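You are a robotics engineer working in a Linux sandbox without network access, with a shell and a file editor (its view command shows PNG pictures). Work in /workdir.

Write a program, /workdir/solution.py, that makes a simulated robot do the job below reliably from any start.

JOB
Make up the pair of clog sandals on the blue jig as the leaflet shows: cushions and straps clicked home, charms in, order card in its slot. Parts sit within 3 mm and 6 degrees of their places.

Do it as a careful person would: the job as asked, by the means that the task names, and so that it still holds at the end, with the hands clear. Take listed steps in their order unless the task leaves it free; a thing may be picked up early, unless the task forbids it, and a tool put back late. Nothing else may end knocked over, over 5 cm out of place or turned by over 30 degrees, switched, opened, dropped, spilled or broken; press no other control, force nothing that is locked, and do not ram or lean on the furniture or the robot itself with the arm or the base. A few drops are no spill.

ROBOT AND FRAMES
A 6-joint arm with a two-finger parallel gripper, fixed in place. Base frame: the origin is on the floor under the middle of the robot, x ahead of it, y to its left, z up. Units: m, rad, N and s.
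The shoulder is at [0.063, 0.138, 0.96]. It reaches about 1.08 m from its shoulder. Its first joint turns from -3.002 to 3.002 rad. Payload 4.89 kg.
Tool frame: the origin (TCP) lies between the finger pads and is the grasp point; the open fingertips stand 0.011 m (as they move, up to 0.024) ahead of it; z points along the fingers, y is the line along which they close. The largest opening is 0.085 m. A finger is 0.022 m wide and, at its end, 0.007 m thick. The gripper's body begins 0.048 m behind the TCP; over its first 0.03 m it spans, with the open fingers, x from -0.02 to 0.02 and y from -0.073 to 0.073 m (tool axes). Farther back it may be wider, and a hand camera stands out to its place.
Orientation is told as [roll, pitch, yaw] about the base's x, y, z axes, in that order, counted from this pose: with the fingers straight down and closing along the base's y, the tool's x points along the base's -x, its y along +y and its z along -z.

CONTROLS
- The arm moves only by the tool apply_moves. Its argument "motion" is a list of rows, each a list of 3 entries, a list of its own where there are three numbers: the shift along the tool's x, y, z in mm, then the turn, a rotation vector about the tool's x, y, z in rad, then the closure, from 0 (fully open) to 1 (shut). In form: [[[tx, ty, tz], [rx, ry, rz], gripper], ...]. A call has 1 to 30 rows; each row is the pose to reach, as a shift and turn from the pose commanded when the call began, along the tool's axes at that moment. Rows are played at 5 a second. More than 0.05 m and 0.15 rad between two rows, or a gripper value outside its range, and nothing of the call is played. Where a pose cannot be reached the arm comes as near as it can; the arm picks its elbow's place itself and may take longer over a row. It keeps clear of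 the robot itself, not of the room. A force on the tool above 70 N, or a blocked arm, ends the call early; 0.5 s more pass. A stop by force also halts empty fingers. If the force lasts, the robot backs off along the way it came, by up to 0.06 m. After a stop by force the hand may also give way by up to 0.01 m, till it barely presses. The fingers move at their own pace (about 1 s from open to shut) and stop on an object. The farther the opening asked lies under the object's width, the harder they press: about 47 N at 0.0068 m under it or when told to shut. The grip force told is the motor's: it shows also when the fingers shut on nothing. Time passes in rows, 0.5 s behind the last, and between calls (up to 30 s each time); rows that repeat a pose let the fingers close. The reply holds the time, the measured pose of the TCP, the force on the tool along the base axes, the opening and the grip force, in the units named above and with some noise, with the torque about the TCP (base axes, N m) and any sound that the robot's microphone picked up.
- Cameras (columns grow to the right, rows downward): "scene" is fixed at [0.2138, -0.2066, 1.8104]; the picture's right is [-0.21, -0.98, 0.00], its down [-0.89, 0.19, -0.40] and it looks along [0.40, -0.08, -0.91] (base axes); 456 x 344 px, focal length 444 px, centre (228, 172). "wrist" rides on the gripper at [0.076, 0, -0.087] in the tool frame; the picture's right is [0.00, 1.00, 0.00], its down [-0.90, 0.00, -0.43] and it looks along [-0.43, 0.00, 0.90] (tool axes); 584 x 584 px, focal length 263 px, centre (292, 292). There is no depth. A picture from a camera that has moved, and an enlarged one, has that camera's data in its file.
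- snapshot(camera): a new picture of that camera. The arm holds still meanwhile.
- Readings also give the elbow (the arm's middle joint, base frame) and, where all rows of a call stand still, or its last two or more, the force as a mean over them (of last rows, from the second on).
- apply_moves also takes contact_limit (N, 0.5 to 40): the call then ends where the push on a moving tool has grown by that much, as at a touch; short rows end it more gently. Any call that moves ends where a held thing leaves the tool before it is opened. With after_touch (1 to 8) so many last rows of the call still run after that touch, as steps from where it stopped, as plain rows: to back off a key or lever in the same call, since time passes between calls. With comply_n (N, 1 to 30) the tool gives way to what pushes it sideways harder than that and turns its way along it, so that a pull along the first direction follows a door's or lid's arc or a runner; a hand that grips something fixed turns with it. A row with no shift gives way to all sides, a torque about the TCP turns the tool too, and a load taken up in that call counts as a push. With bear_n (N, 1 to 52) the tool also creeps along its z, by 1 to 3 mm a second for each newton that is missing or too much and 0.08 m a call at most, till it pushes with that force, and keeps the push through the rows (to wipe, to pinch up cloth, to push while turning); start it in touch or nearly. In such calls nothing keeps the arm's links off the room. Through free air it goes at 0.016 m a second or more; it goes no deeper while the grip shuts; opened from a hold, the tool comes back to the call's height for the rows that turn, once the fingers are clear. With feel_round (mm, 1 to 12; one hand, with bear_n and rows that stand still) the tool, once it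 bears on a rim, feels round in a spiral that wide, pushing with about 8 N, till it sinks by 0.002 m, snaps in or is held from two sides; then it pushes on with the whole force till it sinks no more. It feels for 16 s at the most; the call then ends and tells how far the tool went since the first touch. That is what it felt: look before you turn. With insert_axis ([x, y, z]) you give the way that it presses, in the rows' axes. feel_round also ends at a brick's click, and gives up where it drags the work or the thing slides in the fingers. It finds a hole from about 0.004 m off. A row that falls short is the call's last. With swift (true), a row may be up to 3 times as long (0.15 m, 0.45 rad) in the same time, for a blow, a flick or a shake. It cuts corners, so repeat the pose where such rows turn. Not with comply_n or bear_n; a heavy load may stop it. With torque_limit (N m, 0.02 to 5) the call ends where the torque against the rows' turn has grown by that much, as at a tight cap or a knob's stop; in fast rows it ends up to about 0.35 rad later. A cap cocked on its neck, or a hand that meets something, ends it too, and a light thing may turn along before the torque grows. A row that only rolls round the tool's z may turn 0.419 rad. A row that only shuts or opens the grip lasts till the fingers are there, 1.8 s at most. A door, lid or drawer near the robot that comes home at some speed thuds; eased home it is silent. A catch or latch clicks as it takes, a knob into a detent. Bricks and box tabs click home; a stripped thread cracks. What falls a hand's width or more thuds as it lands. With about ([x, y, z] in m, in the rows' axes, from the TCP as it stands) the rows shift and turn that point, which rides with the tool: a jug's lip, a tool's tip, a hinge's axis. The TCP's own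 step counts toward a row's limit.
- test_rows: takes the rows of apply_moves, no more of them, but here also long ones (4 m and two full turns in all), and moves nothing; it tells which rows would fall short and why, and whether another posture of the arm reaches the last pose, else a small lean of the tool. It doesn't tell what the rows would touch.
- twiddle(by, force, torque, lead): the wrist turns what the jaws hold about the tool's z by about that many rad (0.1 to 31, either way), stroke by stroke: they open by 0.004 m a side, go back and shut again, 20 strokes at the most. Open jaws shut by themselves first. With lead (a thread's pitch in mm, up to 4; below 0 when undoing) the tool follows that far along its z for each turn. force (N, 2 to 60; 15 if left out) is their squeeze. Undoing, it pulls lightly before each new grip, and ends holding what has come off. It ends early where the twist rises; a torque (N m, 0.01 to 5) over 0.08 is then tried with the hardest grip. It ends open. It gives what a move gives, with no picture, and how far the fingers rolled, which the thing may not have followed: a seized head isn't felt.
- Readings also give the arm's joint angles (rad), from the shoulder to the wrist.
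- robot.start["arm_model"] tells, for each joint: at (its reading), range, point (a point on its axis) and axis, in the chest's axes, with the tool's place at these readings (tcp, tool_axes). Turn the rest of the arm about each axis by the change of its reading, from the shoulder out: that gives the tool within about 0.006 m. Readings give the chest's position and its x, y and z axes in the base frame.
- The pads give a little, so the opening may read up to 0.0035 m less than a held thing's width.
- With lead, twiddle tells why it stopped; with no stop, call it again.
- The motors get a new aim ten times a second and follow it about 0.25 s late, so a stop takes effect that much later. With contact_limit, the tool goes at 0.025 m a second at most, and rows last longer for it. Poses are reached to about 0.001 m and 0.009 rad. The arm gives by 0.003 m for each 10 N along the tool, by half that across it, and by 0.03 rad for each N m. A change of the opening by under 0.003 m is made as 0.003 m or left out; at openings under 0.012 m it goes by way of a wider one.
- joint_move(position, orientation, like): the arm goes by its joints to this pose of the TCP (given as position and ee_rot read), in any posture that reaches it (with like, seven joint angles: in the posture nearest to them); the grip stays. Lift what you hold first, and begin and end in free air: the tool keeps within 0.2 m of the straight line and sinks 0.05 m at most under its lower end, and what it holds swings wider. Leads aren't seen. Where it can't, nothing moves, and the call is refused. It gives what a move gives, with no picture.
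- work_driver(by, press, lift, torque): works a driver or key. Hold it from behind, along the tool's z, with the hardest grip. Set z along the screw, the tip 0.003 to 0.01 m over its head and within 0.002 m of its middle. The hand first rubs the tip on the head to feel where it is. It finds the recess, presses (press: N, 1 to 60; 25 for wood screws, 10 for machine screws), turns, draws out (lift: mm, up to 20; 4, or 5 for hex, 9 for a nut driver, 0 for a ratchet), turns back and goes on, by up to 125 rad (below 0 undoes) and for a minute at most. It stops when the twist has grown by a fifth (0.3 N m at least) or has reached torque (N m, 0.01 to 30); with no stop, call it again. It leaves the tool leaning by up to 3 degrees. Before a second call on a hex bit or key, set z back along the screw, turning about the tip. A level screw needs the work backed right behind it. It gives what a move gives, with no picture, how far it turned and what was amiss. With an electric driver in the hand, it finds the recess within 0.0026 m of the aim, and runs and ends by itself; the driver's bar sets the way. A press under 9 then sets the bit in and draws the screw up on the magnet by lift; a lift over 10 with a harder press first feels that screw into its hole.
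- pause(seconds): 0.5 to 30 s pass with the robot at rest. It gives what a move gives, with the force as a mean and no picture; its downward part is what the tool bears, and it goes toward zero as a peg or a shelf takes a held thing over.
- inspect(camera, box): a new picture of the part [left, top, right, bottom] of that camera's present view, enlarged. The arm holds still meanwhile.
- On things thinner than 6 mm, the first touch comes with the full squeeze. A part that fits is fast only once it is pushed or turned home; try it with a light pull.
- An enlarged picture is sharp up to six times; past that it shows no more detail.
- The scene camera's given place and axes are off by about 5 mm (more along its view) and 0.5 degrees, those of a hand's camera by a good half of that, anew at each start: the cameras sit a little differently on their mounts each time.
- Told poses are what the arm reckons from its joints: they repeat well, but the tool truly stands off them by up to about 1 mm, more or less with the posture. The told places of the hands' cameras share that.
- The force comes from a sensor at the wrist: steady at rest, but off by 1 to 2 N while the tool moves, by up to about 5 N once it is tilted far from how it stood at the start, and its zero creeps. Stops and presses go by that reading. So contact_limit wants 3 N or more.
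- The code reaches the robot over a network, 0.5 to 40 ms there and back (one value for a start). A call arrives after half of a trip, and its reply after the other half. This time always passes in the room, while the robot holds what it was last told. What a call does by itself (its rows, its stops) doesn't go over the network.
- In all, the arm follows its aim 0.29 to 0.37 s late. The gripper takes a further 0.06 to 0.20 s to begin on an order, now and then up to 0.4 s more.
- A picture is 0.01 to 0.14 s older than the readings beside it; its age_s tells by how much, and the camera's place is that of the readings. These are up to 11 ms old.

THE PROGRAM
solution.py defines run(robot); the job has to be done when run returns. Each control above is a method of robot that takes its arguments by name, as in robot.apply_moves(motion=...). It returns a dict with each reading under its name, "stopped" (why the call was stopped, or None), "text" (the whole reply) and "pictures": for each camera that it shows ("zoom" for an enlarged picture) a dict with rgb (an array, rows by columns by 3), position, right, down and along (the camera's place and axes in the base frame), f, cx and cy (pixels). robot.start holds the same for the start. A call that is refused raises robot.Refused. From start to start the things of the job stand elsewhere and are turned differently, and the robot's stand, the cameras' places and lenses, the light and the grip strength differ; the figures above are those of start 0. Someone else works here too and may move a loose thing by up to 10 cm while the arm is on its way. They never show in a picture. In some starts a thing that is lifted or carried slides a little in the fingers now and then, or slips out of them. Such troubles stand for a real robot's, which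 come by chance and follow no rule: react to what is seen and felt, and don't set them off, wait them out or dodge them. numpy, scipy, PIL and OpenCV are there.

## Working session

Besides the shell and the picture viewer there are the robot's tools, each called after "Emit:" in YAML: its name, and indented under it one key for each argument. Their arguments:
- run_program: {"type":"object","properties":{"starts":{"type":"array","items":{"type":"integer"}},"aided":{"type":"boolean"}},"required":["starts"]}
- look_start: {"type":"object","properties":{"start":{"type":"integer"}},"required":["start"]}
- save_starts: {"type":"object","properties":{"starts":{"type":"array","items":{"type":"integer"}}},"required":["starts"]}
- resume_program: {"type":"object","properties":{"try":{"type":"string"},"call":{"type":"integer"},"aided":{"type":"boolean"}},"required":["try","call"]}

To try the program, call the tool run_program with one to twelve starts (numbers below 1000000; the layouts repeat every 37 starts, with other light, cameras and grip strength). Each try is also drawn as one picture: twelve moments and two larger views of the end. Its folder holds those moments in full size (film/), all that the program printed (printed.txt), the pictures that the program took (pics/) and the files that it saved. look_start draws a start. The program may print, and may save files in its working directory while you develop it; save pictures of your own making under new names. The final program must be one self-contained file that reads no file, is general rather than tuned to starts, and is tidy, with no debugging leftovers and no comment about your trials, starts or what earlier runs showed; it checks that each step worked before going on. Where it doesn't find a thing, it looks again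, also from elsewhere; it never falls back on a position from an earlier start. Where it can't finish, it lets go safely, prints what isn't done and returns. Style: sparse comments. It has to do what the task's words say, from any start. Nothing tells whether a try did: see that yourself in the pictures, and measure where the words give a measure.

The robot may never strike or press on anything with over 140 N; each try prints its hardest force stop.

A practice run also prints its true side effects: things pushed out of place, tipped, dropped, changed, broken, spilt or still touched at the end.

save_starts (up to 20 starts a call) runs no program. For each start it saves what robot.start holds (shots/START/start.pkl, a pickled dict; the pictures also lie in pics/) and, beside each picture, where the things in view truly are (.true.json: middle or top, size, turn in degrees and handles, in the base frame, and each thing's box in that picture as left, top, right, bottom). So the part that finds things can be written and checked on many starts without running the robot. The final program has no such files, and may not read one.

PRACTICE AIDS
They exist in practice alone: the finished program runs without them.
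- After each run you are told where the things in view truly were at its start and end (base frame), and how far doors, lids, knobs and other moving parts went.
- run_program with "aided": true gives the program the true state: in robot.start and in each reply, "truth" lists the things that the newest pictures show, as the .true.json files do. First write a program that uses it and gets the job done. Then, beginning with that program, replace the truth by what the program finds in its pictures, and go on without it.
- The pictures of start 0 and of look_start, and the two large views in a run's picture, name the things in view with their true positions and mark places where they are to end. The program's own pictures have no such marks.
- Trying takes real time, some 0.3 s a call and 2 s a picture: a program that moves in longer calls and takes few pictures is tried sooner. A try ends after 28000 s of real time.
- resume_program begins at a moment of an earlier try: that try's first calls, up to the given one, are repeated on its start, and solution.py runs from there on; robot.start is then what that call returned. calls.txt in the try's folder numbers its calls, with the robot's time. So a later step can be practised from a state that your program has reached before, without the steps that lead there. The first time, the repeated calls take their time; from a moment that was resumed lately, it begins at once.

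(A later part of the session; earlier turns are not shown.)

```bash
cd /workdir; cat dev/models.py dev/parts.py dev/vision.py dev/dbg.py dev/build.py
```

```text
from geom import *

BLACK, BROWN, TAN, CREAM, RED, LEATHER, WHITE, YELLOW, GOLD, STEEL, KHAKI, SHADE, BLUE, PINE, OAK, GREY, FLOOR, OTHER = range(18)

HEEL_SIDE = np.array([(-29.2, 7.2), (-27.3, 11.6), (-24.2, 15.7), (-20.2, 19.1), (-15.1, 22.1), (-9.1, 24.8),
                      (-2, 26.4), (4, 27.0), (29.3, 27.7)])
CUSHION_SIDE = np.array([(25.2, 3.5), (24.2, 8.8), (22.2, 13.3), (19.2, 16.8), (14.2, 19.6), (7, 20.9)])
# Along the right sole: x, the two sides' y, top and bottom.
SOLE_SECTIONS = np.array([
    (-30.3, -2.3, 2.3, 40, 24), (-28, -10.4, 10.4, 40, 24), (-24, -15.6, 15.6, 40, 24), (-18, -20, 20, 40, 24),
    (-10, -23.8, 23.8, 40, 24), (0, -26, 26, 40, 24), (15, -27.3, 27, 40, 24), (30, -29.1, 27.3, 39.6, 24),
    (45, -30.3, 25.9, 38.1, 23), (60, -31.7, 23.6, 33.1, 17.2), (75, -33.4, 23.4, 26.8, 9.4),
    (90, -35.2, 26.3, 22.4, 3.2), (105, -36.3, 30.6, 22, 0), (120, -37.5, 36.2, 22, 0), (135, -37.9, 39.8, 22, 0),
    (150, -36.3, 40, 22, 0), (165, -32.7, 39.2, 22, 0), (178, -27.2, 36.8, 22, 0), (189, -20.3, 33.1, 22, 0),
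    (197, -13, 27.8, 22, 1), (203, -4.3, 22.8, 22, 2), (206.6, 3.6, 15.6, 22, 2)])
TOE_SLOTS, INSTEP_SLOTS = (160.8, 3.5, 10.5), (112.7, -3.3, 8.5)
TOE_ARCH = [(22, 39.4), (28.8, 39.1), (35.4, 36.9), (39.7, 32.3), (41, 26.7), (40.2, 21.4), (37.7, 16.6),
            (34.2, 12.2), (29.2, 8.8)]
INSTEP_ARCH = [(22, 49.4), (28.6, 49.1), (35.1, 46.5), (39.6, 40.7), (41, 33.5), (40.3, 26.6), (38.3, 20.3),
               (35.1, 14.6), (29.8, 9.4)]
TABLE, JIG_TOP, POCKET_X, POCKET_Y, CARD_X = -9.0, 15.0, -98.6, 56.5, 135.0


def mirrored(side):
    return np.r_[side * [1, -1], side[::-1]]


def tip_shape():
    shape = Shape().loft([level(mirrored(HEEL_SIDE), z) for z in (0, 8)], BLACK)
    for x in (-12, 12):
        shape.lathe([(3, 8), (3, 43.3), (1.8, 45)], x, n=14, paint=STEEL)
    return shape.done()


def heel_shape():
    shape = Shape().loft([level(mirrored(HEEL_SIDE), z) for z in (0, 16)], BROWN)
    for x in (-12, 12):
        shape.mark(level(circle(3.52, x), 16)).mark(level(circle(3.52, x), 0), -EZ)
    return shape.done()


def sole_shape(side):
    shape = Shape().loft([[(x, -side * a, low), (x, -side * b, low), (x, -side * b, top), (x, -side * a, top)]
                          for x, a, b, top, low in SOLE_SECTIONS], TAN)
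    for x in (-12, 12):
        shape.mark(level(circle(3.4, x), 40))
    for x, y, half in (TOE_SLOTS, INSTEP_SLOTS):
        for y in (-side * y - 28, -side * y + 28):
            shape.mark(level(rectangle(x - half, x + half, y - 2.2, y + 2.2), 22))
    return shape.done()


def cushion_shape():
    outline = mirrored(np.r_[CUSHION_SIDE, CUSHION_SIDE[::-1] * [-1, 1]])
    shape = Shape().loft([level(outline, z) for z in (0, 7.3)], SHADE)
    return shape.loft([level(outline * k, z) for k, z in ((0.995, 7.3), (0.96, 8.4), (0.9, 9))], CREAM).done()


def strap_shape(arch, half, tab, holes, paint):
    arch = np.array(arch)
    path = np.r_[arch[::-1] * [-1, 1], arch]
    steps = unit(np.diff(path, axis=0))
    inward = unit(np.r_[steps[:1], steps] + np.r_[steps, steps[-1:]])[:, ::-1] * [1, -1]
    shape = Shape().loft([[(-half, *o), (half, *o), (half, *i), (-half, *i)]
                          for o, i in zip(path, path + 3.05 * inward)], paint)
    for y in (-28, 28):
        shape.box(-tab, tab, y - 1.6, y + 1.6, 0, 10.6, BLACK)
    for y in holes:
        shape.mark(level(circle(2.97, 0, y), arch[0, 1])).mark(level(circle(2.97, 0, y), arch[0, 1] - 3), -EZ)
    return shape.done()


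def stem(shape):
    return shape.lathe([(1.6, 0), (2.6, 1.5), (2.6, 8)], n=14, paint=GOLD).done()


def daisy_shape():
    petals = circle(1, n=48) * np.tile([11.02, 10.86, 10.28, 9.52, 10.28, 10.86], 8)[:, None]
    shape = Shape().loft([level(petals * k, z) for k, z in ((1, 8.1), (1, 15.05), (0.82, 17.1))], WHITE)
    return stem(shape.lathe([(4.15, 17.1), (4.05, 18.55), (1.5, 19.55)], n=16, paint=YELLOW))


def stud_shape():
    return stem(Shape().lathe([(9.02, 8), (9.02, 16.1), (6.97, 19.55), (3, 21.1)], n=28, paint=GOLD))


def card_shape():
    return Shape().box(-0.8, 0.8, -25, 25, 0, 45, KHAKI).done()


def jig_shape(pockets):
    shape = Shape().loft([level(rectangle(i - 149.7, 149.7 - i, i - 119.7, 119.7 - i), z)
                          for i, z in ((0.4, 0), (0, 0.4), (0, 14.3), (0.4, 14.7))], BLUE)
    shape.box(CARD_X - 10.8, CARD_X + 10.8, -31.9, 31.9, 14.7, 28.7, BLUE)
    shape.mark(level(rectangle(CARD_X - 1.4, CARD_X + 1.4, -25.7, 25.7), 28.7))
    shape.mark(level([(25.5, 66.4), (54.7, 66.4), (54.7, 59.9), (30.6, 59.9), (30.6, 44.2), (25.5, 44.2)], 14.7))
    shape.mark(level([(36, -50.3), (25.5, -50.3), (25.5, -44), (54.7, -44), (54.7, -58)], 14.7), closed=False)
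    x0, x1 = POCKET_X - 30.1, POCKET_X + 30.1
    for y in (-POCKET_Y, POCKET_Y) if pockets else ():
        for bar in ((x0 - 3.8, x1 + 3.8, y - 32.8, y - 29), (x0 - 3.8, x1 + 3.8, y + 29, y + 32.8),
                    (x0 - 3.8, x0, y - 29, y + 29), (x1, x1 + 3.8, y - 29, y + 29)):
            shape.box(*bar, 14.7, 18.8, BLUE)
    return shape.done()


def bench_shapes():
    """The table, the board and what stands fixed on them, in the jig's frame; last comes the neighbours' place."""
    boxes = [(-209.5, 590, -1100, 475, -30, TABLE, GREY), (-179.5, 179.5, -439.7, 439.7, TABLE, 0, PINE),
             (135, 159, -230, -170, 0, 13.8, OAK)]
    for side in (-1, 1):
        boxes.append((8.4, 161.8, side * 410 - 13.7, side * 410 + 13.7, 0, 13.8, OAK))
        boxes.append((-125, -111, side * 200 - 20, side * 200 + 20, 0, 24, OAK))
    boxes += [(x - 15, x + 15, y - 15, y + 15, TABLE, 16, OTHER) for x in (121, 184, 247) for y in (-528, -592, -656)]
    return [Shape().box(*box).done() for box in boxes]


def leaflet_shape():
    shape = Shape().loft([[(0, y, TABLE), (0, y, -3), (150, y, 258), (240, y, TABLE)] for y in (-210.5, 210.5)], OTHER)
    face = spin(EY, -60)
    for y in (-201, -100.5, 0, 100.5, 201):
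        shape.mark(apply(face, [(7, y, 0), (270, y, 0)]) - 3 * EZ, face[:3, 2], closed=False)
    for x in (7, 95, 183, 270):
        shape.mark(apply(face, [(x, -201, 0), (x, 201, 0)]) - 3 * EZ, face[:3, 2], closed=False)
    return shape.done()
from models import *


def leaning(axis, degrees, count):
    """Directions at that angle from the axis, evenly round it."""
    across = unit(np.cross(axis, [0.0, 1.0, 0.0] if abs(axis[1]) < 0.9 else EX))
    return [turn(axis * 2 * np.pi * i / count) @ turn(across * np.radians(degrees)) @ axis for i in range(count)]


def tipped(R, up):
    """R turned the shortest way so that its own direction `up` points up."""
    axis = np.cross(R @ up, EZ)
    return turn(unit(axis if np.linalg.norm(axis) > 1e-6 else EX) * np.radians(angle(R @ up, EZ))) @ R


class Kind:
    """A kind of part: its shape, the paints that betray it, and the ways up in which it can lie on a flat top."""

    def __init__(self, name, shape, count, paints, ups, lean=0):
        self.name, self.shape, self.count, self.paints, self.ups = name, shape, count, paints, unit(ups)
        low, high = shape.vertices.min(0), shape.vertices.max(0)
        self.middle, self.size = (low + high) / 2, np.linalg.norm(high - low)
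        self.small, self.large = self.size < 40, self.size > 150
        self.dust = shape.dust(2 if self.small else 6 if self.large else 3)
        self.telling = (YELLOW, GOLD) if self.small else paints[:1]
        self.least = 8 if self.small else 2000 if self.large else 60
        self.reaches = (2.5, 1.5, 1) if self.small else (12, 8, 5, 3, 2, 1.2) if self.large else (5, 3, 2, 1.2)
        yaws = 12 if self.small else 90 if self.large else 30
        ups = list(self.ups) + (leaning(self.ups[0], lean, 4) if lean else [])
        self.lies = [turn(EZ * 2 * np.pi * i / yaws) @ tipped(np.eye(3), up) for up in ups for i in range(yaws)]

    def stances(self, R):
        """The ways of lying on a flat top that come near this orientation."""
        ups = self.ups
        if self.small:
            ups = ups @ turn(-EZ * np.arctan2(R[2, 1], R[2, 0]))
        elif self.name.endswith('strap'):
            ups = np.r_[ups, [-EX]]
        return [tipped(R, up) for up in ups if angle(R @ up, EZ) < 38]


def charm_ups(*tilts):
    return [turn(EY * np.radians(tilt)) @ EZ for tilt in tilts]


TIP = Kind('heel tip', tip_shape(), 2, (BLACK, STEEL), [EZ, -EX, (0, 1, -0.65), (0, -1, -0.65)], 15)
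HEEL = Kind('heel', heel_shape(), 2, (BROWN,), [EZ, -EX, EY], 15)
LEFT_SOLE = Kind('left sole', sole_shape(1), 1, (TAN,), [EZ])
RIGHT_SOLE = Kind('right sole', sole_shape(-1), 1, (TAN,), [EZ])
CUSHION = Kind('cushion', cushion_shape(), 2, (CREAM,), [EZ], 20)
TOE_STRAP = Kind('toe strap', strap_shape(TOE_ARCH, 15, 9.7, (-13.5, 13.5), RED), 2, (RED, BLACK), [EX, EZ, -EZ], 18)
INSTEP_STRAP = Kind('instep strap', strap_shape(INSTEP_ARCH, 12, 7.65, (0,), LEATHER), 2, (LEATHER, BLACK), [EX, EZ, -EZ], 18)
DAISY = Kind('daisy', daisy_shape(), 4, (WHITE, YELLOW, GOLD), charm_ups(0, 43, 90, 160, 180))
STUD = Kind('stud', stud_shape(), 2, (GOLD,), charm_ups(0, 48, 90, 160, 180))
CARD = Kind('order card', card_shape(), 1, (KHAKI,), [EX])
KINDS = [LEFT_SOLE, RIGHT_SOLE, TOE_STRAP, TIP, CUSHION, HEEL, INSTEP_STRAP, CARD, DAISY, STUD]
from parts import *


def slide(shape, T, view, reach):
    """The picture shift, up to reach pixels, that lays the shape's edges best on the picture's."""
    k, part, _ = edge_points(shape, T, view, 200, creases=False)
    if len(k) < 10:
        return np.zeros(2)
    _, pixels, normal = edge_frame(shape, T, view, k, part)
    pitch = max(1.0, reach / 16)
    tone = cv2.GaussianBlur(np.sqrt(view.tone), (0, 0), pitch * 0.7)
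    grid = np.arange(-reach, reach + 0.1, pitch)
    shifts = np.stack(np.meshgrid(grid, grid), -1).reshape(-1, 1, 2)
    a, b = (sample(tone, pixels + shifts + s * pitch * normal) for s in (-1, 1))
    contrast = np.linalg.norm(a - b, axis=2) / ((a + b).mean(2) + 0.1)
    return shifts[(contrast / (contrast + 0.15)).mean(1).argmax(), 0]


def match_edges(shape, T, view, reach, shift=0.0, count=260, others=()):
    """Points on the shape's edges with the picture edges found for them: points, targets, normals, weights."""
    k, part, kind = edge_points(shape, T, view, count, others=others)
    if len(k) == 0:
        return np.zeros((0, 3)), np.zeros((0, 2)), np.zeros((0, 2)), np.zeros(0)
    points, pixels, normal = edge_frame(shape, T, view, k, part)
    along, contrast = find_edges(view, pixels + shift, normal, reach, np.where(kind == 0, shape.paint[k], -1))
    weight = contrast ** 2 / (contrast ** 2 + 0.06 ** 2) * np.array([1, 0.4, 1])[kind]
    return points, pixels + shift + along[:, None] * normal, normal, weight


FREE = np.array([30, 30, 30, 1, 1, 1.0])
FLAT = np.array([30, 30, 30, 1e-4, 1e-4, 1.0])


class Fit:
    def __init__(self, T, score, seen):
        self.T, self.score, self.seen = T, score, seen


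def refine(shape, T, views, reaches, spread=FREE, count=260, others=()):
    """Fit the shape's pose to the pictures. Reaches are in millimetres; spread is the doubt about the given pose."""
    first = T
    for reach in reaches:
        matches = []
        for view in views:
            scale = view.scale(T[:3, 3])
            points, *rest = match_edges(shape, T, view, max(2.0, reach * scale), count=count, others=others)
            matches.append((view, scale, apply(inv(T), points), *rest))
        for _ in range(3):
            H, g = np.diag(1 / spread ** 2), offset(T, first) / spread ** 2
            for view, scale, points, targets, normal, weight in matches:
                points = apply(T, points)
                q = apply(inv(view.T), points)
                slope = np.c_[normal, -(normal * q[:, :2]).sum(1) / q[:, 2]] * (view.f / q[:, 2:]) @ view.T[:3, :3].T
                J = np.c_[slope, np.cross(points - T[:3, 3], slope)] / scale
                error = ((targets - view.project(points)) * normal).sum(1) / scale
                width = max(reach / 2.5, 0.8 / scale)
                w = weight / (1 + (error / width) ** 2) ** 1.5 / (8 * width ** 2)
                H, g = H + J.T @ (J * w[:, None]), g + J.T @ (w * error)
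            T = nudge(T, np.linalg.solve(H, g))
    return Fit(T, *agreement(shape, T, views, count, others))


def agreement(shape, T, views, count=260, others=()):
    """The share of the shape's visible outline that lies on an edge of the pictures, and how much of it shows."""
    hits = []
    for view in views:
        k, part, _ = edge_points(shape, T, view, count, False, others)
        if len(k):
            _, pixels, normal = edge_frame(shape, T, view, k, part)
            near = max(1.2, 0.4 * view.scale(T[:3, 3]))
            along, contrast = find_edges(view, pixels, normal, 2 * near)
            hits.append(contrast ** 2 / (contrast ** 2 + 0.05 ** 2) / (1 + (along / near) ** 4))
    hits = np.concatenate(hits + [np.zeros(0)])
    return (hits.mean() if len(hits) > 15 else 0.0), len(hits) / (count * len(views))
import pickle, time, sys
LOG = open('log.txt', 'w')
STATE = {'n': 0, 'calls': 0, 't0': time.process_time()}


def fmt(x):
    if isinstance(x, np.ndarray):
        if x.shape == (4, 4):
            return fmt(x[:3, 3]) + 'r' + fmt(np.degrees(rotvec(x)))
        return '[' + ' '.join('%.1f' % v for v in x.ravel()) + ']'
    return '%.2f' % x if isinstance(x, (float, np.floating)) else str(x)


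def log(*a):
    print('c%d' % STATE['calls'], *map(fmt, a), file=LOG, flush=True)


def keep(name, views, things):
    STATE['n'] += 1
    data = [dict(jpg=cv2.imencode('.jpg', v.rgb, [1, 96])[1], f=v.f, cx=v.centre[0] + .5, cy=v.centre[1] + .5, T=v.T, tool=v.tool, width=v.width) for v in views]
    SHOTS.append((STATE['n'], name, data, [(t.kind.name, t.T, t.score) for t in things]))
    log('   shot', STATE['n'], name, *['%s %.2f' % (t.kind.name, t.score) for t in things[:2]])


SHOTS = []


class Spy:
    def __init__(self, robot):
        self.robot = robot

    def __getattr__(self, name):
        f = getattr(self.robot, name)
        if name in ('start', 'Refused'):
            return f

        def call(**k):
            STATE['calls'] += 1
            r = f(**k)
            print('c%d' % STATE['calls'], name, {a: b for a, b in k.items() if a != 'motion'}, len(k.get('motion', [])), r['text'].replace('\n', ' | ')[:900], file=TEXT, flush=True)
            return r
        return call


TEXT = open('text.txt', 'w')
plain_run = run


def run(robot):
    try:
        plain_run(Spy(robot))
    finally:
        job = STATE.get('job')
        log('cpu', time.process_time() - STATE['t0'])
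        extra = job and dict(base=job.hand.base, mount=job.hand.mount, shoulder=job.hand.arm.shoulder, board=job.scene.board, richness=job.scene.richness, leaflet=job.scene.fixed[-1][1])
        pickle.dump((extra, SHOTS), open('shots.pkl', 'wb'))
import sys,re,os
os.chdir('/workdir/dev')
final='--final' in sys.argv; extra=[a for a in sys.argv[1:] if a!='--final']
mods=[m for m in['geom','models','parts','vision','scene','arm','plan','survey','job'] if os.path.exists(m+'.py')]
head=open('head.py').read() if os.path.exists('head.py') else ''
body=[]
for f in [m+'.py' for m in mods]+([] if final else ['dbg.py'])+extra:
    s=open(f).read()
    s=re.sub(r'^from (geom|models|parts|scene|vision|arm|plan|survey|job) import \*\n','',s,flags=re.M)
    if head and f[:-3] in mods: s=re.sub(r'^(import|from) .*\n','',s,flags=re.M)
    if final: s=re.sub(r'^.*#dbg\n','',s,flags=re.M)
    body.append(s.strip('\n'))
open('/workdir/solution.py','w').write(head+'\n\n\n'.join(body)+'\n')
compile(open('/workdir/solution.py').read(),'solution.py','exec')
print(sum(1 for _ in open('/workdir/solution.py')),'lines')
```

View /workdir/runs/011_start3/film.png

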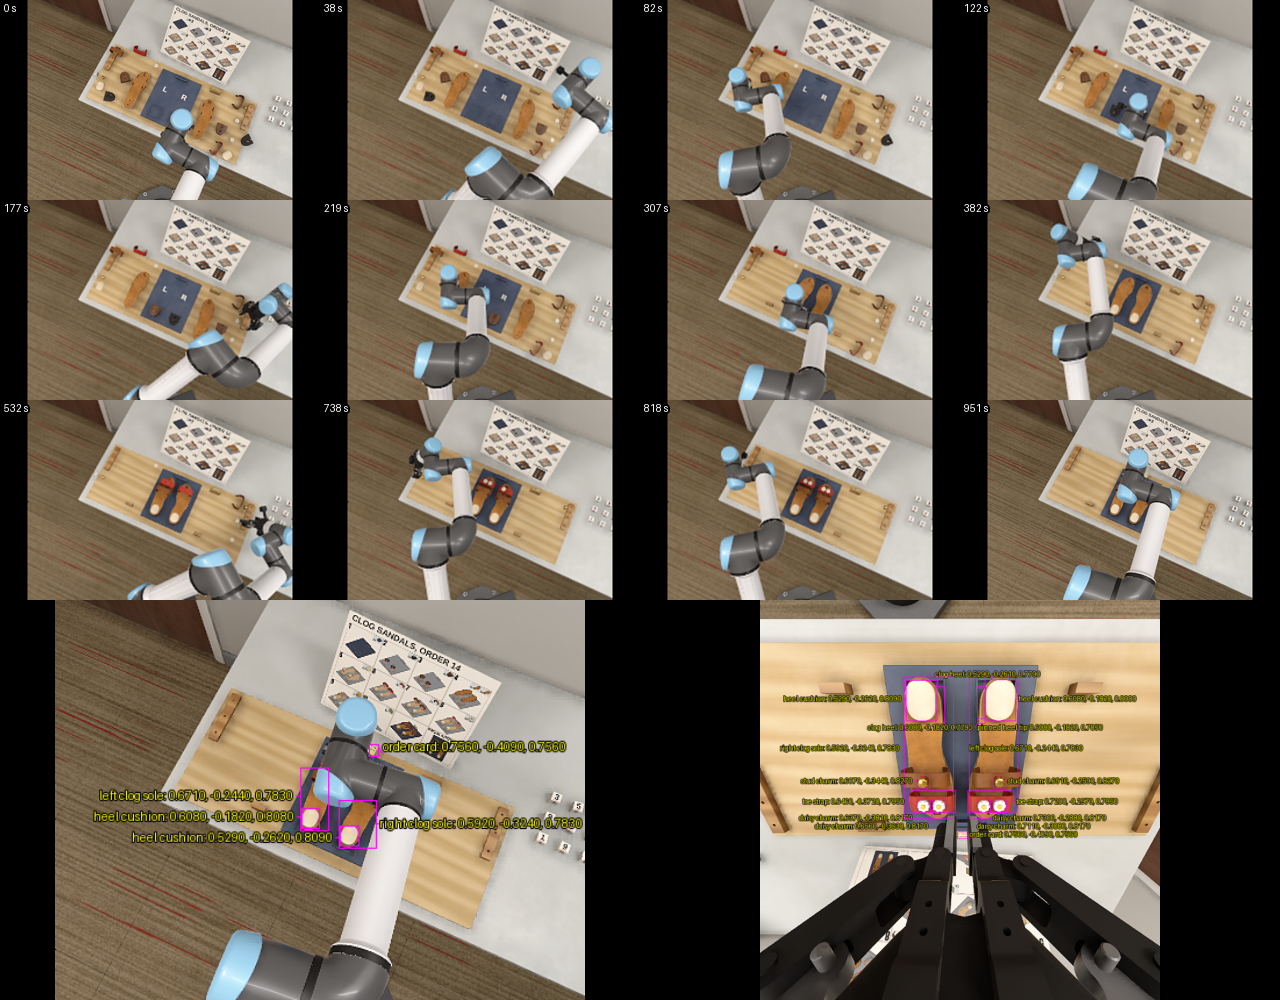

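```bash
cd /workdir; grep -v shot runs/011_start3/log.txt | sed -n 72,400p | grep -v -e steady -e hover | cut -c1-210
```

```text
c200 gripped 38.40 of 41.80 force 19.00 [-0.1 -0.0 3.3]
c203 in hand change [-0.0 -0.2 -0.5] [0.8 0.8 0.3] 0.44
c204 refit heel tip [0.1 -0.5 0.0] [0.0 -0.0 0.2] 0.89 -> [-98.5 55.8 15.3]r[-0.0 -0.2 0.4]
c210 descent stopped in row 5: the force on the tool changed by as much as was asked; the commanded pose now lies on the row's line, as far along as the tool got left [0.4 0.1 0.8] force [0.1 -0.1 0.9] click Fa
c211   push None left [0.0 -0.2 0.7] force [1.2 0.6 4.6] click False
c212   push None left [0.5 -0.1 0.3] force [-0.5 0.1 9.1] click False
c213   push None left [0.4 -0.3 0.3] force [-0.1 0.8 11.9] click False
c214   push None left [0.8 -0.1 0.1] force [-0.4 0.7 16.1] click False
c215   push None left [0.6 0.2 -1.1] force [-0.8 0.3 19.8] click False
c216   push None left [0.6 0.2 -2.5] force [-0.8 -1.8 20.7] click False
c217   push None left [0.5 0.1 -2.7] force [-2.5 0.4 25.8] click False
c218   push None left [0.8 0.1 -2.9] force [-3.0 0.2 28.6] click False
c222 refit cushion [0.8 0.3 -0.9] [-0.0 -0.0 -0.0] 0.69 -> [-97.8 56.1 54.4]r[-0.1 -0.3 0.3]
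c222 == right cushion 0
c226 examined cushion [-153.8 -384.1 0.0]r[-0.0 -0.0 -34.8] tilt 0.03 moved [-0.5 0.3 -0.5]
c226 plan direct cost 0.62 w 41.80 gap 6.00 short 0.00 slants 0.03 0.14 G [-0.0 0.0 24.6]r[0.0 180.0 0.0] place [-98.8 -55.9 55.0]r[0.1 -0.1 0.2]
c236 gripped 38.40 of 41.80 force 18.60 [0.1 0.1 1.4]
c239 in hand change [-0.0 0.3 0.0] [0.0 0.9 -0.1] 0.42
c240 refit heel tip [0.3 -0.0 -0.0] [-0.0 0.0 0.0] 0.92 -> [-98.4 -55.9 15.0]r[0.1 -0.1 0.3]
c246 descent None left [0.7 0.2 0.7] force [-0.1 0.6 4.6] click False
c247   push None left [0.7 0.0 0.4] force [0.6 1.7 8.7] click False
c248   push None left [1.1 0.0 0.2] force [-2.1 0.8 11.8] click False
c249   push None left [1.3 -0.3 0.0] force [-1.3 1.6 16.1] click False
c250   push None left [1.3 -0.1 -0.5] force [-0.8 0.1 19.5] click False
c251   push None left [1.6 0.3 -2.2] force [-1.7 -0.4 21.0] click False
c252   push None left [1.8 -0.1 -3.2] force [-2.5 1.0 23.6] click False
c253   push None left [1.8 0.0 -3.2] force [-3.2 -0.5 28.6] click False
c254   push None left [1.9 0.1 -3.3] force [-4.5 -0.6 33.4] click False
c258 refit cushion [1.6 -0.5 0.4] [-0.0 -0.0 -0.2] 0.73 -> [-96.9 -56.4 55.4]r[0.0 -0.1 0.0]
c258 == left toe strap 0
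c262 examined toe strap [217.4 285.4 2.7]r[-0.2 -68.6 -0.2] tilt 68.56 moved [0.1 0.5 0.6]
c262 plan direct cost 1.59 w 82 gap 6.00 short 0.00 slants 31.06 37.57 G [1.2 0.0 28.2]r[-0.0 -142.5 -0.0] place [61.7 54.3 27.8]r[0.2 0.1 0.8]
c272 gripped 81.60 of 82 force 30.20 [0.9 -0.5 -1.1]
c275 in hand change [-0.3 -0.2 0.3] [0.0 -0.2 0.1] 0.82
c276 refit left sole [0.3 0.1 -0.0] [0.0 0.0 0.1] 0.83 -> [-98.8 55.7 15.0]r[0.2 0.1 0.9]
c282 descent None left [-0.1 -0.2 0.1] force [-0.6 0.4 5.2] click False
c283   push None left [-0.0 -0.3 0.1] force [-1.2 0.1 8.4] click False
c284   push None left [-0.0 -0.3 0.0] force [-2.6 0.1 13.0] click False
c285   push None left [0.0 -0.0 -0.1] force [-2.7 -1.7 17.8] click False
c286   push None left [0.0 -0.2 -0.3] force [-4.4 0.0 22.4] click False
c287   push None left [-0.2 -0.0 -1.7] force [-4.4 -0.3 25.2] click False
c288   push None left [-0.2 0.0 -2.2] force [-3.9 -2.3 29.1] click False
c289   push None left [0.1 -0.1 -3.5] force [-3.8 -2.4 29.2] click False
c290   push None left [0.5 -0.0 -5.7] force [-3.4 -2.1 28.2] click False
c294 refit toe strap [-0.2 -0.2 -0.5] [-0.1 -0.1 -0.3] 0.97 -> [61.8 54.5 27.2]r[0.1 -0.0 0.6]
c294 == right toe strap 0
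c298 examined toe strap [-138.6 -295.3 15.9]r[59.0 -75.2 59.2] tilt 89.98 moved [0.6 0.0 0.8]
c298 plan direct cost 2.28 w 82 gap 6.00 short 0.00 slants 44.98 45.03 G [7.3 0.0 28.4]r[-0.0 -135.0 -0.0] place [62.5 -51.8 27.8]r[-0.2 0.0 0.1]
c305 gripped 81.60 of 82 force 29.90 [-0.7 -1.3 0.7]
c308 in hand change [-0.1 0.0 0.3] [-0.1 0.2 0.1] 0.90
c309 refit right sole [0.6 0.2 -0.0] [-0.0 0.0 0.0] 0.84 -> [-97.8 -55.5 14.9]r[-0.2 0.0 0.2]
c315 descent None left [-0.1 0.3 -0.0] force [-0.4 0.5 6.1] click False
c316   push None left [0.0 0.3 -0.1] force [-1.1 0.1 10.9] click False
c317   push None left [0.0 0.3 -0.2] force [-1.8 0.6 15.6] click False
c318   push None left [0.1 0.2 -0.3] force [-2.3 0.4 20.1] click False
c319   push None left [-0.2 0.1 -1.3] force [-3.3 0.1 23.3] click False
c320   push None left [-0.1 -0.0 -1.4] force [-2.9 0.8 27.9] click False
c321   push None left [-0.1 -0.0 -1.5] force [-2.7 0.6 29.5] click False
c322   push None left [-0.2 0.1 -3.3] force [-2.2 0.8 30.1] click False
c323   push None left [0.1 -0.1 -5.5] force [-2.7 0.6 29.4] click False
c327 refit toe strap [-0.3 -0.1 -0.6] [0.1 -0.0 -0.1] 0.96 -> [62.7 -51.6 27.2]r[-0.1 -0.0 0.1]
c327 == left instep strap 0
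c331 examined instep strap [125.2 400.4 1.3]r[-0.3 0.5 178.1] tilt 0.36 moved [-0.4 0.2 1.3]
c331 plan direct cost 0.17 w 24 gap 6.00 short 0.00 slants 14.70 14.77 G [0.0 3.9 62.4]r[119.3 119.3 -15.7] place [13.8 60.7 27.8]r[0.2 0.1 0.9]
c341 gripped 24.00 of 24 force 31.10 [-0.0 -0.1 0.3]
c345 in hand change [0.2 -0.2 0.4] [0.6 -2.0 0.3] 0.55
c346 refit left sole [0.5 -0.2 0.0] [0.1 -0.0 0.1] 0.83 -> [-98.3 55.5 15.0]r[0.3 0.1 1.0]
c352 descent stopped in row 4: the force on the tool changed by as much as was asked; the commanded pose now lies on the row's line, as far along as the tool got left [-0.2 0.2 12.3] force [1.1 -2.1 -4.2] click
c353   push None left [0.4 0.2 12.4] force [-1.6 -1.1 0.4] click False
c354   push None left [0.2 0.0 7.6] force [1.3 -0.8 -4.4] click False
c355   push None left [0.6 -0.4 5.8] force [1.8 -1.6 -4.7] click False
c356   push None left [0.5 -0.3 5.5] force [1.3 -2.0 -0.8] click False
c357   push None left [0.6 -0.3 5.3] force [1.0 -2.4 1.3] click False
c358   push None left [0.7 -0.1 5.1] force [-0.1 -3.0 6.1] click False
c359   push None left [0.8 -0.1 5.0] force [-1.1 -3.5 10.2] click False
c360   push None left [1.0 -1.4 3.8] force [-1.2 -5.7 12.4] click False
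c364 refit instep strap [0.9 -0.4 -0.6] [0.0 0.1 0.3] 0.90 -> [15.1 60.3 27.3]r[0.3 0.1 1.3]
c364 == right instep strap 0
c368 examined instep strap [143.2 -309.3 12.2]r[67.3 -70.3 67.6] tilt 89.79 moved [0.3 0.4 0.2]
c368 plan direct cost 2.19 w 82 gap 6.00 short 0.00 slants 59.79 29.98 G [5.2 0.0 34.4]r[-173.9 -0.0 46.6] place [15.0 -58.4 27.9]r[-0.0 -0.4 -179.8]
c377 gripped 81.60 of 82 force 29.80 [-0.9 -2.5 1.0]
c380 in hand change [-0.0 0.1 -0.0] [0.0 0.1 0.0] 0.83
c381 refit right sole [0.2 -0.3 -0.0] [0.0 -0.0 0.1] 0.93 -> [-97.6 -55.8 14.9]r[-0.2 0.0 0.3]
c387 descent None left [0.5 0.3 0.2] force [-0.1 0.0 3.5] click False
c388   push None left [0.7 0.2 0.2] force [-0.6 -0.2 6.9] click False
c389   push None left [0.8 0.2 0.1] force [-1.3 0.0 10.9] click False
c390   push None left [0.7 -0.1 0.0] force [-0.1 0.5 15.1] click False
c391   push None left [0.8 0.2 -0.1] force [-0.6 0.0 19.3] click False
c392   push None left [0.8 -0.2 -0.5] force [-0.6 0.6 23.2] click False
c393   push None left [1.2 0.0 -0.8] force [0.9 -0.6 25.9] click False
c394   push None left [0.7 0.1 -2.7] force [-2.4 -1.4 27.1] click False
c395   push None left [0.9 0.2 -3.9] force [-1.6 1.1 27.5] click False
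c399 refit instep strap [0.5 0.2 -1.0] [0.2 -0.1 -0.2] 0.82 -> [15.7 -58.2 26.9]r[0.2 -0.1 -179.9]
c399 == left daisy 0
c405 examined daisy [147.0 162.2 1.2]r[-0.1 -0.3 -5.2] tilt 0.31 moved [0.0 0.7 0.1]
c405 plan direct cost 0.44 w 21.60 gap 6.00 short 0.69 slants 0.31 0.09 G [0.0 -0.0 32.6]r[-35.1 -176.5 -0.0] place [61.7 67.9 58.6]r[0.1 -0.0 0.6]
c416 gripped 20.70 of 21.60 force 27.90 [0.0 0.4 0.3]
c419 in hand change [-0.4 0.0 1.6] [-0.0 0.1 -0.0] 0.84
c420 refit toe strap [1.7 -0.3 -0.1] [0.0 0.0 0.1] 0.90 -> [63.5 54.2 27.1]r[0.1 0.0 0.7]
c423 descent None left [-0.1 -0.1 -1.0] force [0.0 0.3 -0.2] click False
c424   push None left [-0.1 -0.1 -1.3] force [-0.9 0.2 4.1] click False
c425   push None left [-0.1 -0.0 -1.3] force [-1.8 -0.1 8.1] click False
c426   push None left [-0.1 -0.0 -1.4] force [-2.3 -0.1 10.1] click False
c427   push None left [0.1 -0.0 -1.4] force [-3.4 0.0 13.9] click False
c428   push None left [0.1 -0.0 -1.4] force [-4.7 -0.4 18.1] click False
c429   push None left [0.1 0.1 -1.5] force [-5.5 -0.7 22.4] click False
c430   push None left [0.2 -0.0 -1.5] force [-6.8 -1.3 26.4] click False
c431   push None left [0.4 -0.1 -1.8] force [-7.4 -1.7 29.9] click False
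c435 refit daisy [-0.2 0.3 -0.1] [-0.1 -0.1 -0.2] 0.85 -> [63.1 67.9 58.5]r[0.1 -0.1 0.6]
c435 == left daisy 0
c441 examined daisy [39.2 -367.2 0.7]r[-1.0 -0.4 26.1] tilt 1.05 moved [0.4 0.4 0.6]
c441 plan direct cost 0.47 w 21.60 gap 6.00 short 0.77 slants 1.05 0.12 G [-0.0 -0.0 32.6]r[-100.0 149.7 0.0] place [63.7 40.7 58.5]r[0.1 -0.0 45.7]
c450 gripped 20.70 of 21.60 force 29.50 [-0.1 0.1 0.6]
c453 in hand change [-1.0 0.1 1.1] [-0.5 -0.2 0.1] 0.84
c454 refit toe strap [-0.1 0.5 -0.0] [-0.0 -0.0 -0.1] 0.93 -> [63.4 54.8 27.1]r[0.1 -0.0 0.6]
c460 descent None left [-0.0 -0.1 -1.0] force [0.1 -0.3 -0.1] click False
c461   push None left [0.0 -0.2 -1.1] force [-0.5 -0.6 3.6] click False
c462   push None left [0.1 -0.1 -1.1] force [-1.8 -0.7 8.1] click False
c463   push None left [0.2 -0.0 -1.2] force [-2.7 -0.6 12.3] click False
c464   push None left [0.2 -0.0 -1.2] force [-3.8 -0.8 16.6] click False
c465   push None left [0.2 -0.1 -1.2] force [-4.5 -1.4 20.8] click False
c466   push None left [0.3 -0.0 -1.2] force [-5.7 -1.3 24.7] click False
c467   push None left [0.4 -0.1 -1.3] force [-6.9 -1.8 28.7] click False
c468   push None left [0.5 -0.0 -1.3] force [-8.1 -2.2 32.8] click False
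c472 refit daisy [0.6 -0.4 -0.7] [0.1 0.0 0.2] 0.86 -> [64.1 40.8 57.8]r[0.2 -0.1 45.8]
c472 == right daisy 0
c478 examined daisy [-67.6 -377.0 0.8]r[-0.5 0.7 158.8] tilt 0.62 moved [0.7 0.5 0.7]
c478 plan direct cost 0.44 w 21.60 gap 6.00 short 0.69 slants 0.62 0.15 G [0.0 -0.0 32.6]r[-166.3 68.9 0.0] place [62.7 -38.0 58.6]r[-0.1 -0.1 -44.9]
c487 gripped 20.70 of 21.60 force 30.20 [-0.1 0.0 0.4]
c490 in hand change [-0.4 0.0 1.1] [-0.2 0.4 0.3] 0.84
c491 refit toe strap [1.1 0.4 -0.0] [0.0 0.0 -0.0] 0.98 -> [63.9 -51.2 27.2]r[-0.1 0.0 0.1]
c495 descent None left [-0.3 0.1 -0.7] force [-0.3 0.3 0.4] click False
c496   push None left [-0.2 -0.1 -1.9] force [-0.6 -0.1 2.5] click False
c497   push None left [-0.2 -0.0 -1.9] force [-1.6 -0.1 7.2] click False
c498   push None left [-0.2 -0.0 -1.9] force [-2.4 -0.3 11.3] click False
c499   push None left [-0.1 -0.1 -2.0] force [-3.6 -0.4 15.8] click False
c500   push None left [-0.0 -0.0 -2.0] force [-3.8 -0.1 17.8] click False
c501   push None left [-0.0 -0.0 -2.1] force [-5.1 -0.3 22.0] click False
c502   push None left [0.1 -0.0 -2.1] force [-6.4 -0.3 26.0] click False
c503   push None left [0.2 0.1 -2.1] force [-7.6 -0.4 29.9] click False
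c507 refit daisy [0.6 -0.3 -0.2] [0.1 0.0 -1.1] 0.50 -> [64.5 -38.0 58.3]r[-0.1 -0.0 -46.0]
c507 == right daisy 0
c513 examined daisy [-33.9 448.7 -7.1]r[-33.1 -30.8 -67.4] tilt 42.49 moved [-0.0 0.2 0.9]
c513 plan direct cost 1.07 w 21.60 gap 6.00 short 0.00 slants 14.02 30.13 G [3.3 -1.4 33.7]r[-165.3 32.9 44.3] place [63.9 -64.6 58.6]r[-0.1 0.2 135.1]
c523 gripped 20.70 of 21.60 force 30.10 [0.1 -0.1 -0.1]
c526 in hand change [-0.3 0.1 0.6] [-0.1 0.6 0.1] 0.83
c527 refit toe strap [0.2 -0.8 -0.0] [0.1 -0.0 -0.3] 0.94 -> [64.1 -52.0 27.1]r[-0.1 -0.0 -0.3]
c533 descent None left [-0.1 0.3 -0.2] force [-0.8 -0.6 3.4] click False
c534   push None left [-0.1 0.3 -0.2] force [-1.8 -0.9 7.0] click False
c535   push None left [-0.1 0.3 -0.2] force [-2.6 -1.5 11.5] click False
c536   push None left [0.0 0.3 -0.3] force [-3.4 -1.7 15.1] click False
c537   push None left [0.1 0.4 -0.4] force [-3.9 -2.2 19.6] click False
c538   push None left [0.2 0.5 -0.5] force [-5.1 -2.5 23.9] click False
c539   push None left [0.2 0.5 -0.5] force [-6.4 -3.0 28.2] click False
c540   push None left [0.2 0.5 -0.6] force [-7.3 -3.3 32.2] click False
c541   push None left [0.3 0.6 -0.6] force [-8.4 -3.6 36.3] click False
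c545 refit daisy [0.9 0.0 -0.2] [0.1 0.1 0.1] 0.85 -> [65.0 -65.5 58.4]r[0.2 -0.0 134.8]
c545 == left stud 0
c551 examined stud [-40.4 403.4 1.0]r[0.0 -0.8 -17.4] tilt 0.83 moved [0.1 0.2 1.0]
c551 plan direct cost 0.30 w 18 gap 6.00 short 0.22 slants 0.83 0.36 G [-0.0 -0.0 33.2]r[-176.5 -35.1 -0.0] place [15.2 60.0 68.7]r[0.3 -0.3 136.3]
c562 gripped 18.00 of 18 force 28.40 [-0.1 0.2 0.0]
c565 in hand change [-0.7 -0.1 0.4] [0.7 -0.1 0.4] 0.81
c566 refit instep strap [1.1 0.1 -0.1] [-0.0 -0.0 -0.0] 0.78 -> [16.2 60.4 27.2]r[0.3 0.1 1.3]
c572 descent None left [0.2 0.4 -0.3] force [0.0 0.1 2.9] click False
c573   push None left [0.2 0.4 -0.3] force [-1.1 -0.2 6.9] click False
c574   push None left [0.2 0.4 -0.4] force [-2.0 -0.1 10.9] click False
c575   push None left [0.4 0.5 -0.6] force [-2.8 -0.3 15.1] click False
c576   push None left [0.4 0.5 -0.6] force [-4.2 -1.0 19.8] click False
c577   push None left [0.5 0.5 -0.6] force [-5.5 -1.0 23.9] click False
c578   push None left [0.2 0.4 -1.1] force [-5.7 -1.2 24.6] click False
c579   push None left [0.6 0.5 -2.2] force [-4.4 0.1 26.8] click False
c580   push None left [0.6 0.5 -2.3] force [-5.2 -0.2 31.4] click False
c584 refit stud [0.7 0.3 -0.1] [-0.0 0.1 0.0] 0.86 -> [17.0 60.5 68.4]r[0.4 -0.2 136.4]
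c584 == right stud 0
c590 examined stud [127.6 -382.0 0.8]r[-0.1 -1.0 58.6] tilt 0.98 moved [0.9 0.0 0.8]
c590 plan direct cost 0.56 w 18 gap 6.00 short 0.00 slants 7.70 7.39 G [3.7 3.7 34.0]r[-66.2 159.8 4.3] place [15.6 -58.2 68.3]r[-0.1 -0.0 90.1]
c600 gripped 18.00 of 18 force 33.50 [-0.1 -0.3 0.1]
c603 in hand change [-0.1 0.3 0.7] [-0.8 0.5 -0.2] 0.91
c604 refit instep strap [1.1 -0.1 -0.0] [-0.0 0.0 0.2] 0.88 -> [16.8 -58.3 26.9]r[0.1 -0.1 -179.7]
c610 descent stopped in row 6: the force on the tool changed by as much as was asked; the commanded pose now lies on the row's line, as far along as the tool got left [0.1 -0.4 6.4] force [-0.1 0.4 0.0] click F
c611   push None left [0.1 -0.2 6.3] force [-1.4 0.7 4.5] click False
c612   push None left [-0.1 -0.3 2.3] force [-0.9 0.8 0.4] click False
c613   push None left [0.2 -0.3 0.3] force [-0.1 0.6 0.0] click False
c614   push None left [0.1 -0.4 -0.4] force [-0.5 0.4 2.9] click False
c615   push None left [0.1 -0.4 -0.4] force [-1.6 0.5 7.3] click False
c616   push None left [0.1 -0.4 -0.5] force [-3.0 0.4 11.9] click False
c617   push None left [0.2 -0.4 -0.5] force [-4.2 0.8 16.2] click False
c618   push None left [0.2 -0.4 -0.5] force [-5.1 0.9 20.6] click False
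c622 refit stud [0.5 -0.4 -0.1] [0.1 0.1 0.1] 0.87 -> [17.2 -58.7 68.2]r[-0.0 -0.0 90.4]
c622 == order card 0
c626 examined order card [148.0 -199.5 4.2]r[0.1 -6.5 -0.1] tilt 6.52 moved [-0.0 0.6 1.1]
c626 plan direct cost 0.10 w 1.60 gap 6.00 short 0.00 slants 6.52 0.00 G [0.0 0.0 48.0]r[127.3 127.3 -0.0] place [135.0 0.0 18.0]r[0.0 0.0 0.0]
c636 gripped 1.50 of 1.60 force 32.10 [0.8 -0.1 -0.1]
c639 in hand change [-0.4 -0.2 -0.0] [0.2 -0.5 0.4] 0.89
c645 descent stopped in row 5: the force on the tool changed by as much as was asked; the commanded pose now lies on the row's line, as far along as the tool got left [-0.4 -0.8 11.4] force [0.4 -0.1 0.2] click
c648 refit order card [1.3 -0.1 0.0] [-0.0 -0.0 -0.0] 0.63 -> [136.3 -0.1 18.0]r[-0.0 -0.0 -0.0]
c649 cpu 62.37
```

```bash
cd /workdir; grep -i -E "sound|click|heard|thud|microphone" runs/011_start3/text.txt | cut -c1-700 | head -20; echo; sed -n 200,203p runs/011_start3/text.txt; cat runs/011_start3/printed.txt
```

```text
c216 apply_moves {} 2 time_s: 318.1 | position: [0.6064, -0.1811, 0.8261] | ee_rot: [0.016, -0.016, -0.778] | ft_force: [-1.6, -0.5, 20.8] | moment: [-0.02, 0.14, -0.02] | grip_width: 0.0387 | grasp_force: 20.1 | joint angles: [-0.56, 0.436, 0.0, 1.927, 2.382, 1.559, 0.218] | elbow: [0.2157, -0.0899, 1.3451] | joints allow a turn about the tool's z of: [2.793, -3.142] | chest position: [-0.0002, 0.0002, 0.9598] | chest axes: [[1.0, 0.0, 0.0005], [0.0, 1.0, -0.0001], [-0.0005, 0.0001, 1.0]] | heard: snap
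c287 apply_moves {} 2 time_s: 416.4 | position: [0.7201, -0.2965, 0.8033] | ee_rot: [0.005, 0.658, -0.77] | ft_force: [-4.1, 3.2, 27.1] | moment: [-0.12, 0.08, -0.09] | grip_width: 0.0816 | grasp_force: 30.3 | joint angles: [-0.637, 1.162, 0.0, 0.599, 1.107, 1.485, 0.105] | elbow: [0.378, -0.226, 1.129] | joints allow a turn about the tool's z of: [2.967, -3.142] | chest position: [-0.0007, 0.0002, 0.9599] | chest axes: [[1.0, 0.0, 0.0007], [0.0, 1.0, -0.0003], [-0.0007, 0.0003, 1.0]] | heard: snap
c319 apply_moves {} 2 time_s: 464.0 | position: [0.6505, -0.3765, 0.804] | ee_rot: [-0.007, 0.791, -0.784] | ft_force: [-3.5, 2.8, 25.5] | moment: [-0.12, -0.09, 0.03] | grip_width: 0.0816 | grasp_force: 30.3 | joint angles: [-0.763, 1.234, 0.0, 0.48, 0.923, 1.562, 0.016] | elbow: [0.3551, -0.2721, 1.1009] | joints allow a turn about the tool's z of: [2.967, -2.967] | chest position: [-0.0006, 0.0004, 0.96] | chest axes: [[1.0, 0.0, 0.0006], [0.0, 1.0, -0.0004], [-0.0006, 0.0004, 1.0]] | heard: snap
c360 apply_moves {} 2 time_s: 521.5 | position: [0.6903, -0.2582, 0.8428] | ee_rot: [0.002, -0.218, -2.33] | ft_force: [-4.7, 0.3, 17.5] | moment: [0.19, 0.22, 0.02] | grip_width: 0.024 | grasp_force: 32.8 | joint angles: [-0.51, 0.658, 0.0, 1.485, 2.089, 1.784, 1.826] | elbow: [0.29, -0.1211, 1.2961] | joints allow a turn about the tool's z of: [1.222, -4.887] | chest position: [-0.0004, 0.0001, 0.96] | chest axes: [[1.0, 0.0, 0.0005], [0.0, 1.0, -0.0002], [-0.0005, 0.0002, 1.0]] | heard: snap
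c394 apply_moves {} 2 time_s: 567.7 | position: [0.603, -0.3391, 0.8085] | ee_rot: [-0.012, -0.553, -0.773] | ft_force: [-2.5, -0.2, 25.6] | moment: [-0.04, -0.11, 0.06] | grip_width: 0.0816 | grasp_force: 30.1 | joint angles: [-0.763, 0.597, 0.0, 2.077, 3.227, 1.588, 0.01] | elbow: [0.2382, -0.1599, 1.3109] | joints allow a turn about the tool's z of: [2.967, -2.967] | chest position: [-0.0005, 0.0003, 0.96] | chest axes: [[1.0, 0.0, 0.0006], [0.0, 1.0, -0.0003], [-0.0006, 0.0003, 1.0]] | heard: snap

c200 pause {'seconds': 0.5} 0 time_s: 299.6 | position: [0.8513, 0.0552, 0.7739] | ee_rot: [0.002, 0.0, -0.672] | ft_force: [0.5, 0.2, 2.6] | mean force: [-0.09, 0.05, 3.31] | moment: [-0.01, 0.0, 0.01] | grip_width: 0.0384 | grasp_force: 19.0 | joint angles: [-0.101, 0.935, 0.0, 1.159, 2.096, 1.569, 0.571] | elbow: [0.401, -0.0271, 1.2119] | chest position: [0.0001, 0.0001, 0.9598] | chest axes: [[1.0, 0.0, 0.0001], [0.0, 1.0, 0.0], [-0.0001, 0.0, 1.0]]
c201 apply_moves {} 4 time_s: 301.2 | position: [0.8507, 0.0554, 0.7983] | ee_rot: [0.002, 0.0, -0.672] | ft_force: [0.4, 0.3, -0.6] | moment: [-0.03, 0.06, 0.0] | grip_width: 0.0384 | grasp_force: 18.7 | joint angles: [-0.099, 0.904, 0.0, 1.15, 2.056, 1.569, 0.571] | elbow: [0.393, -0.0259, 1.2229] | joints allow a turn about the tool's z of: [2.443, -3.491] | chest position: [0.0002, 0.0001, 0.9598] | chest axes: [[1.0, 0.0, 0.0], [0.0, 1.0, 0.0], [0.0, 0.0, 1.0]]
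c202 apply_moves {} 10 time_s: 304.0 | position: [0.607, -0.181, 0.8562] | ee_rot: [0.002, 0.0, -0.785] | ft_force: [0.6, 0.1, 0.3] | moment: [0.0, 0.1, 0.01] | grip_width: 0.0384 | grasp_force: 18.7 | joint angles: [-0.555, 0.393, 0.0, 1.885, 2.278, 1.569, 0.23] | elbow: [0.2021, -0.0802, 1.353] | joints allow a turn about the tool's z of: [2.793, -3.142] | chest position: [0.0002, 0.0001, 0.9598] | chest axes: [[1.0, 0.0, 0.0], [0.0, 1.0, 0.0], [0.0, 0.0, 1.0]]
c203 inspect {'camera': 'wrist', 'box': [242, 277, 348, 383]} 0 5.51 times; it has an f, cx and cy of its own
```

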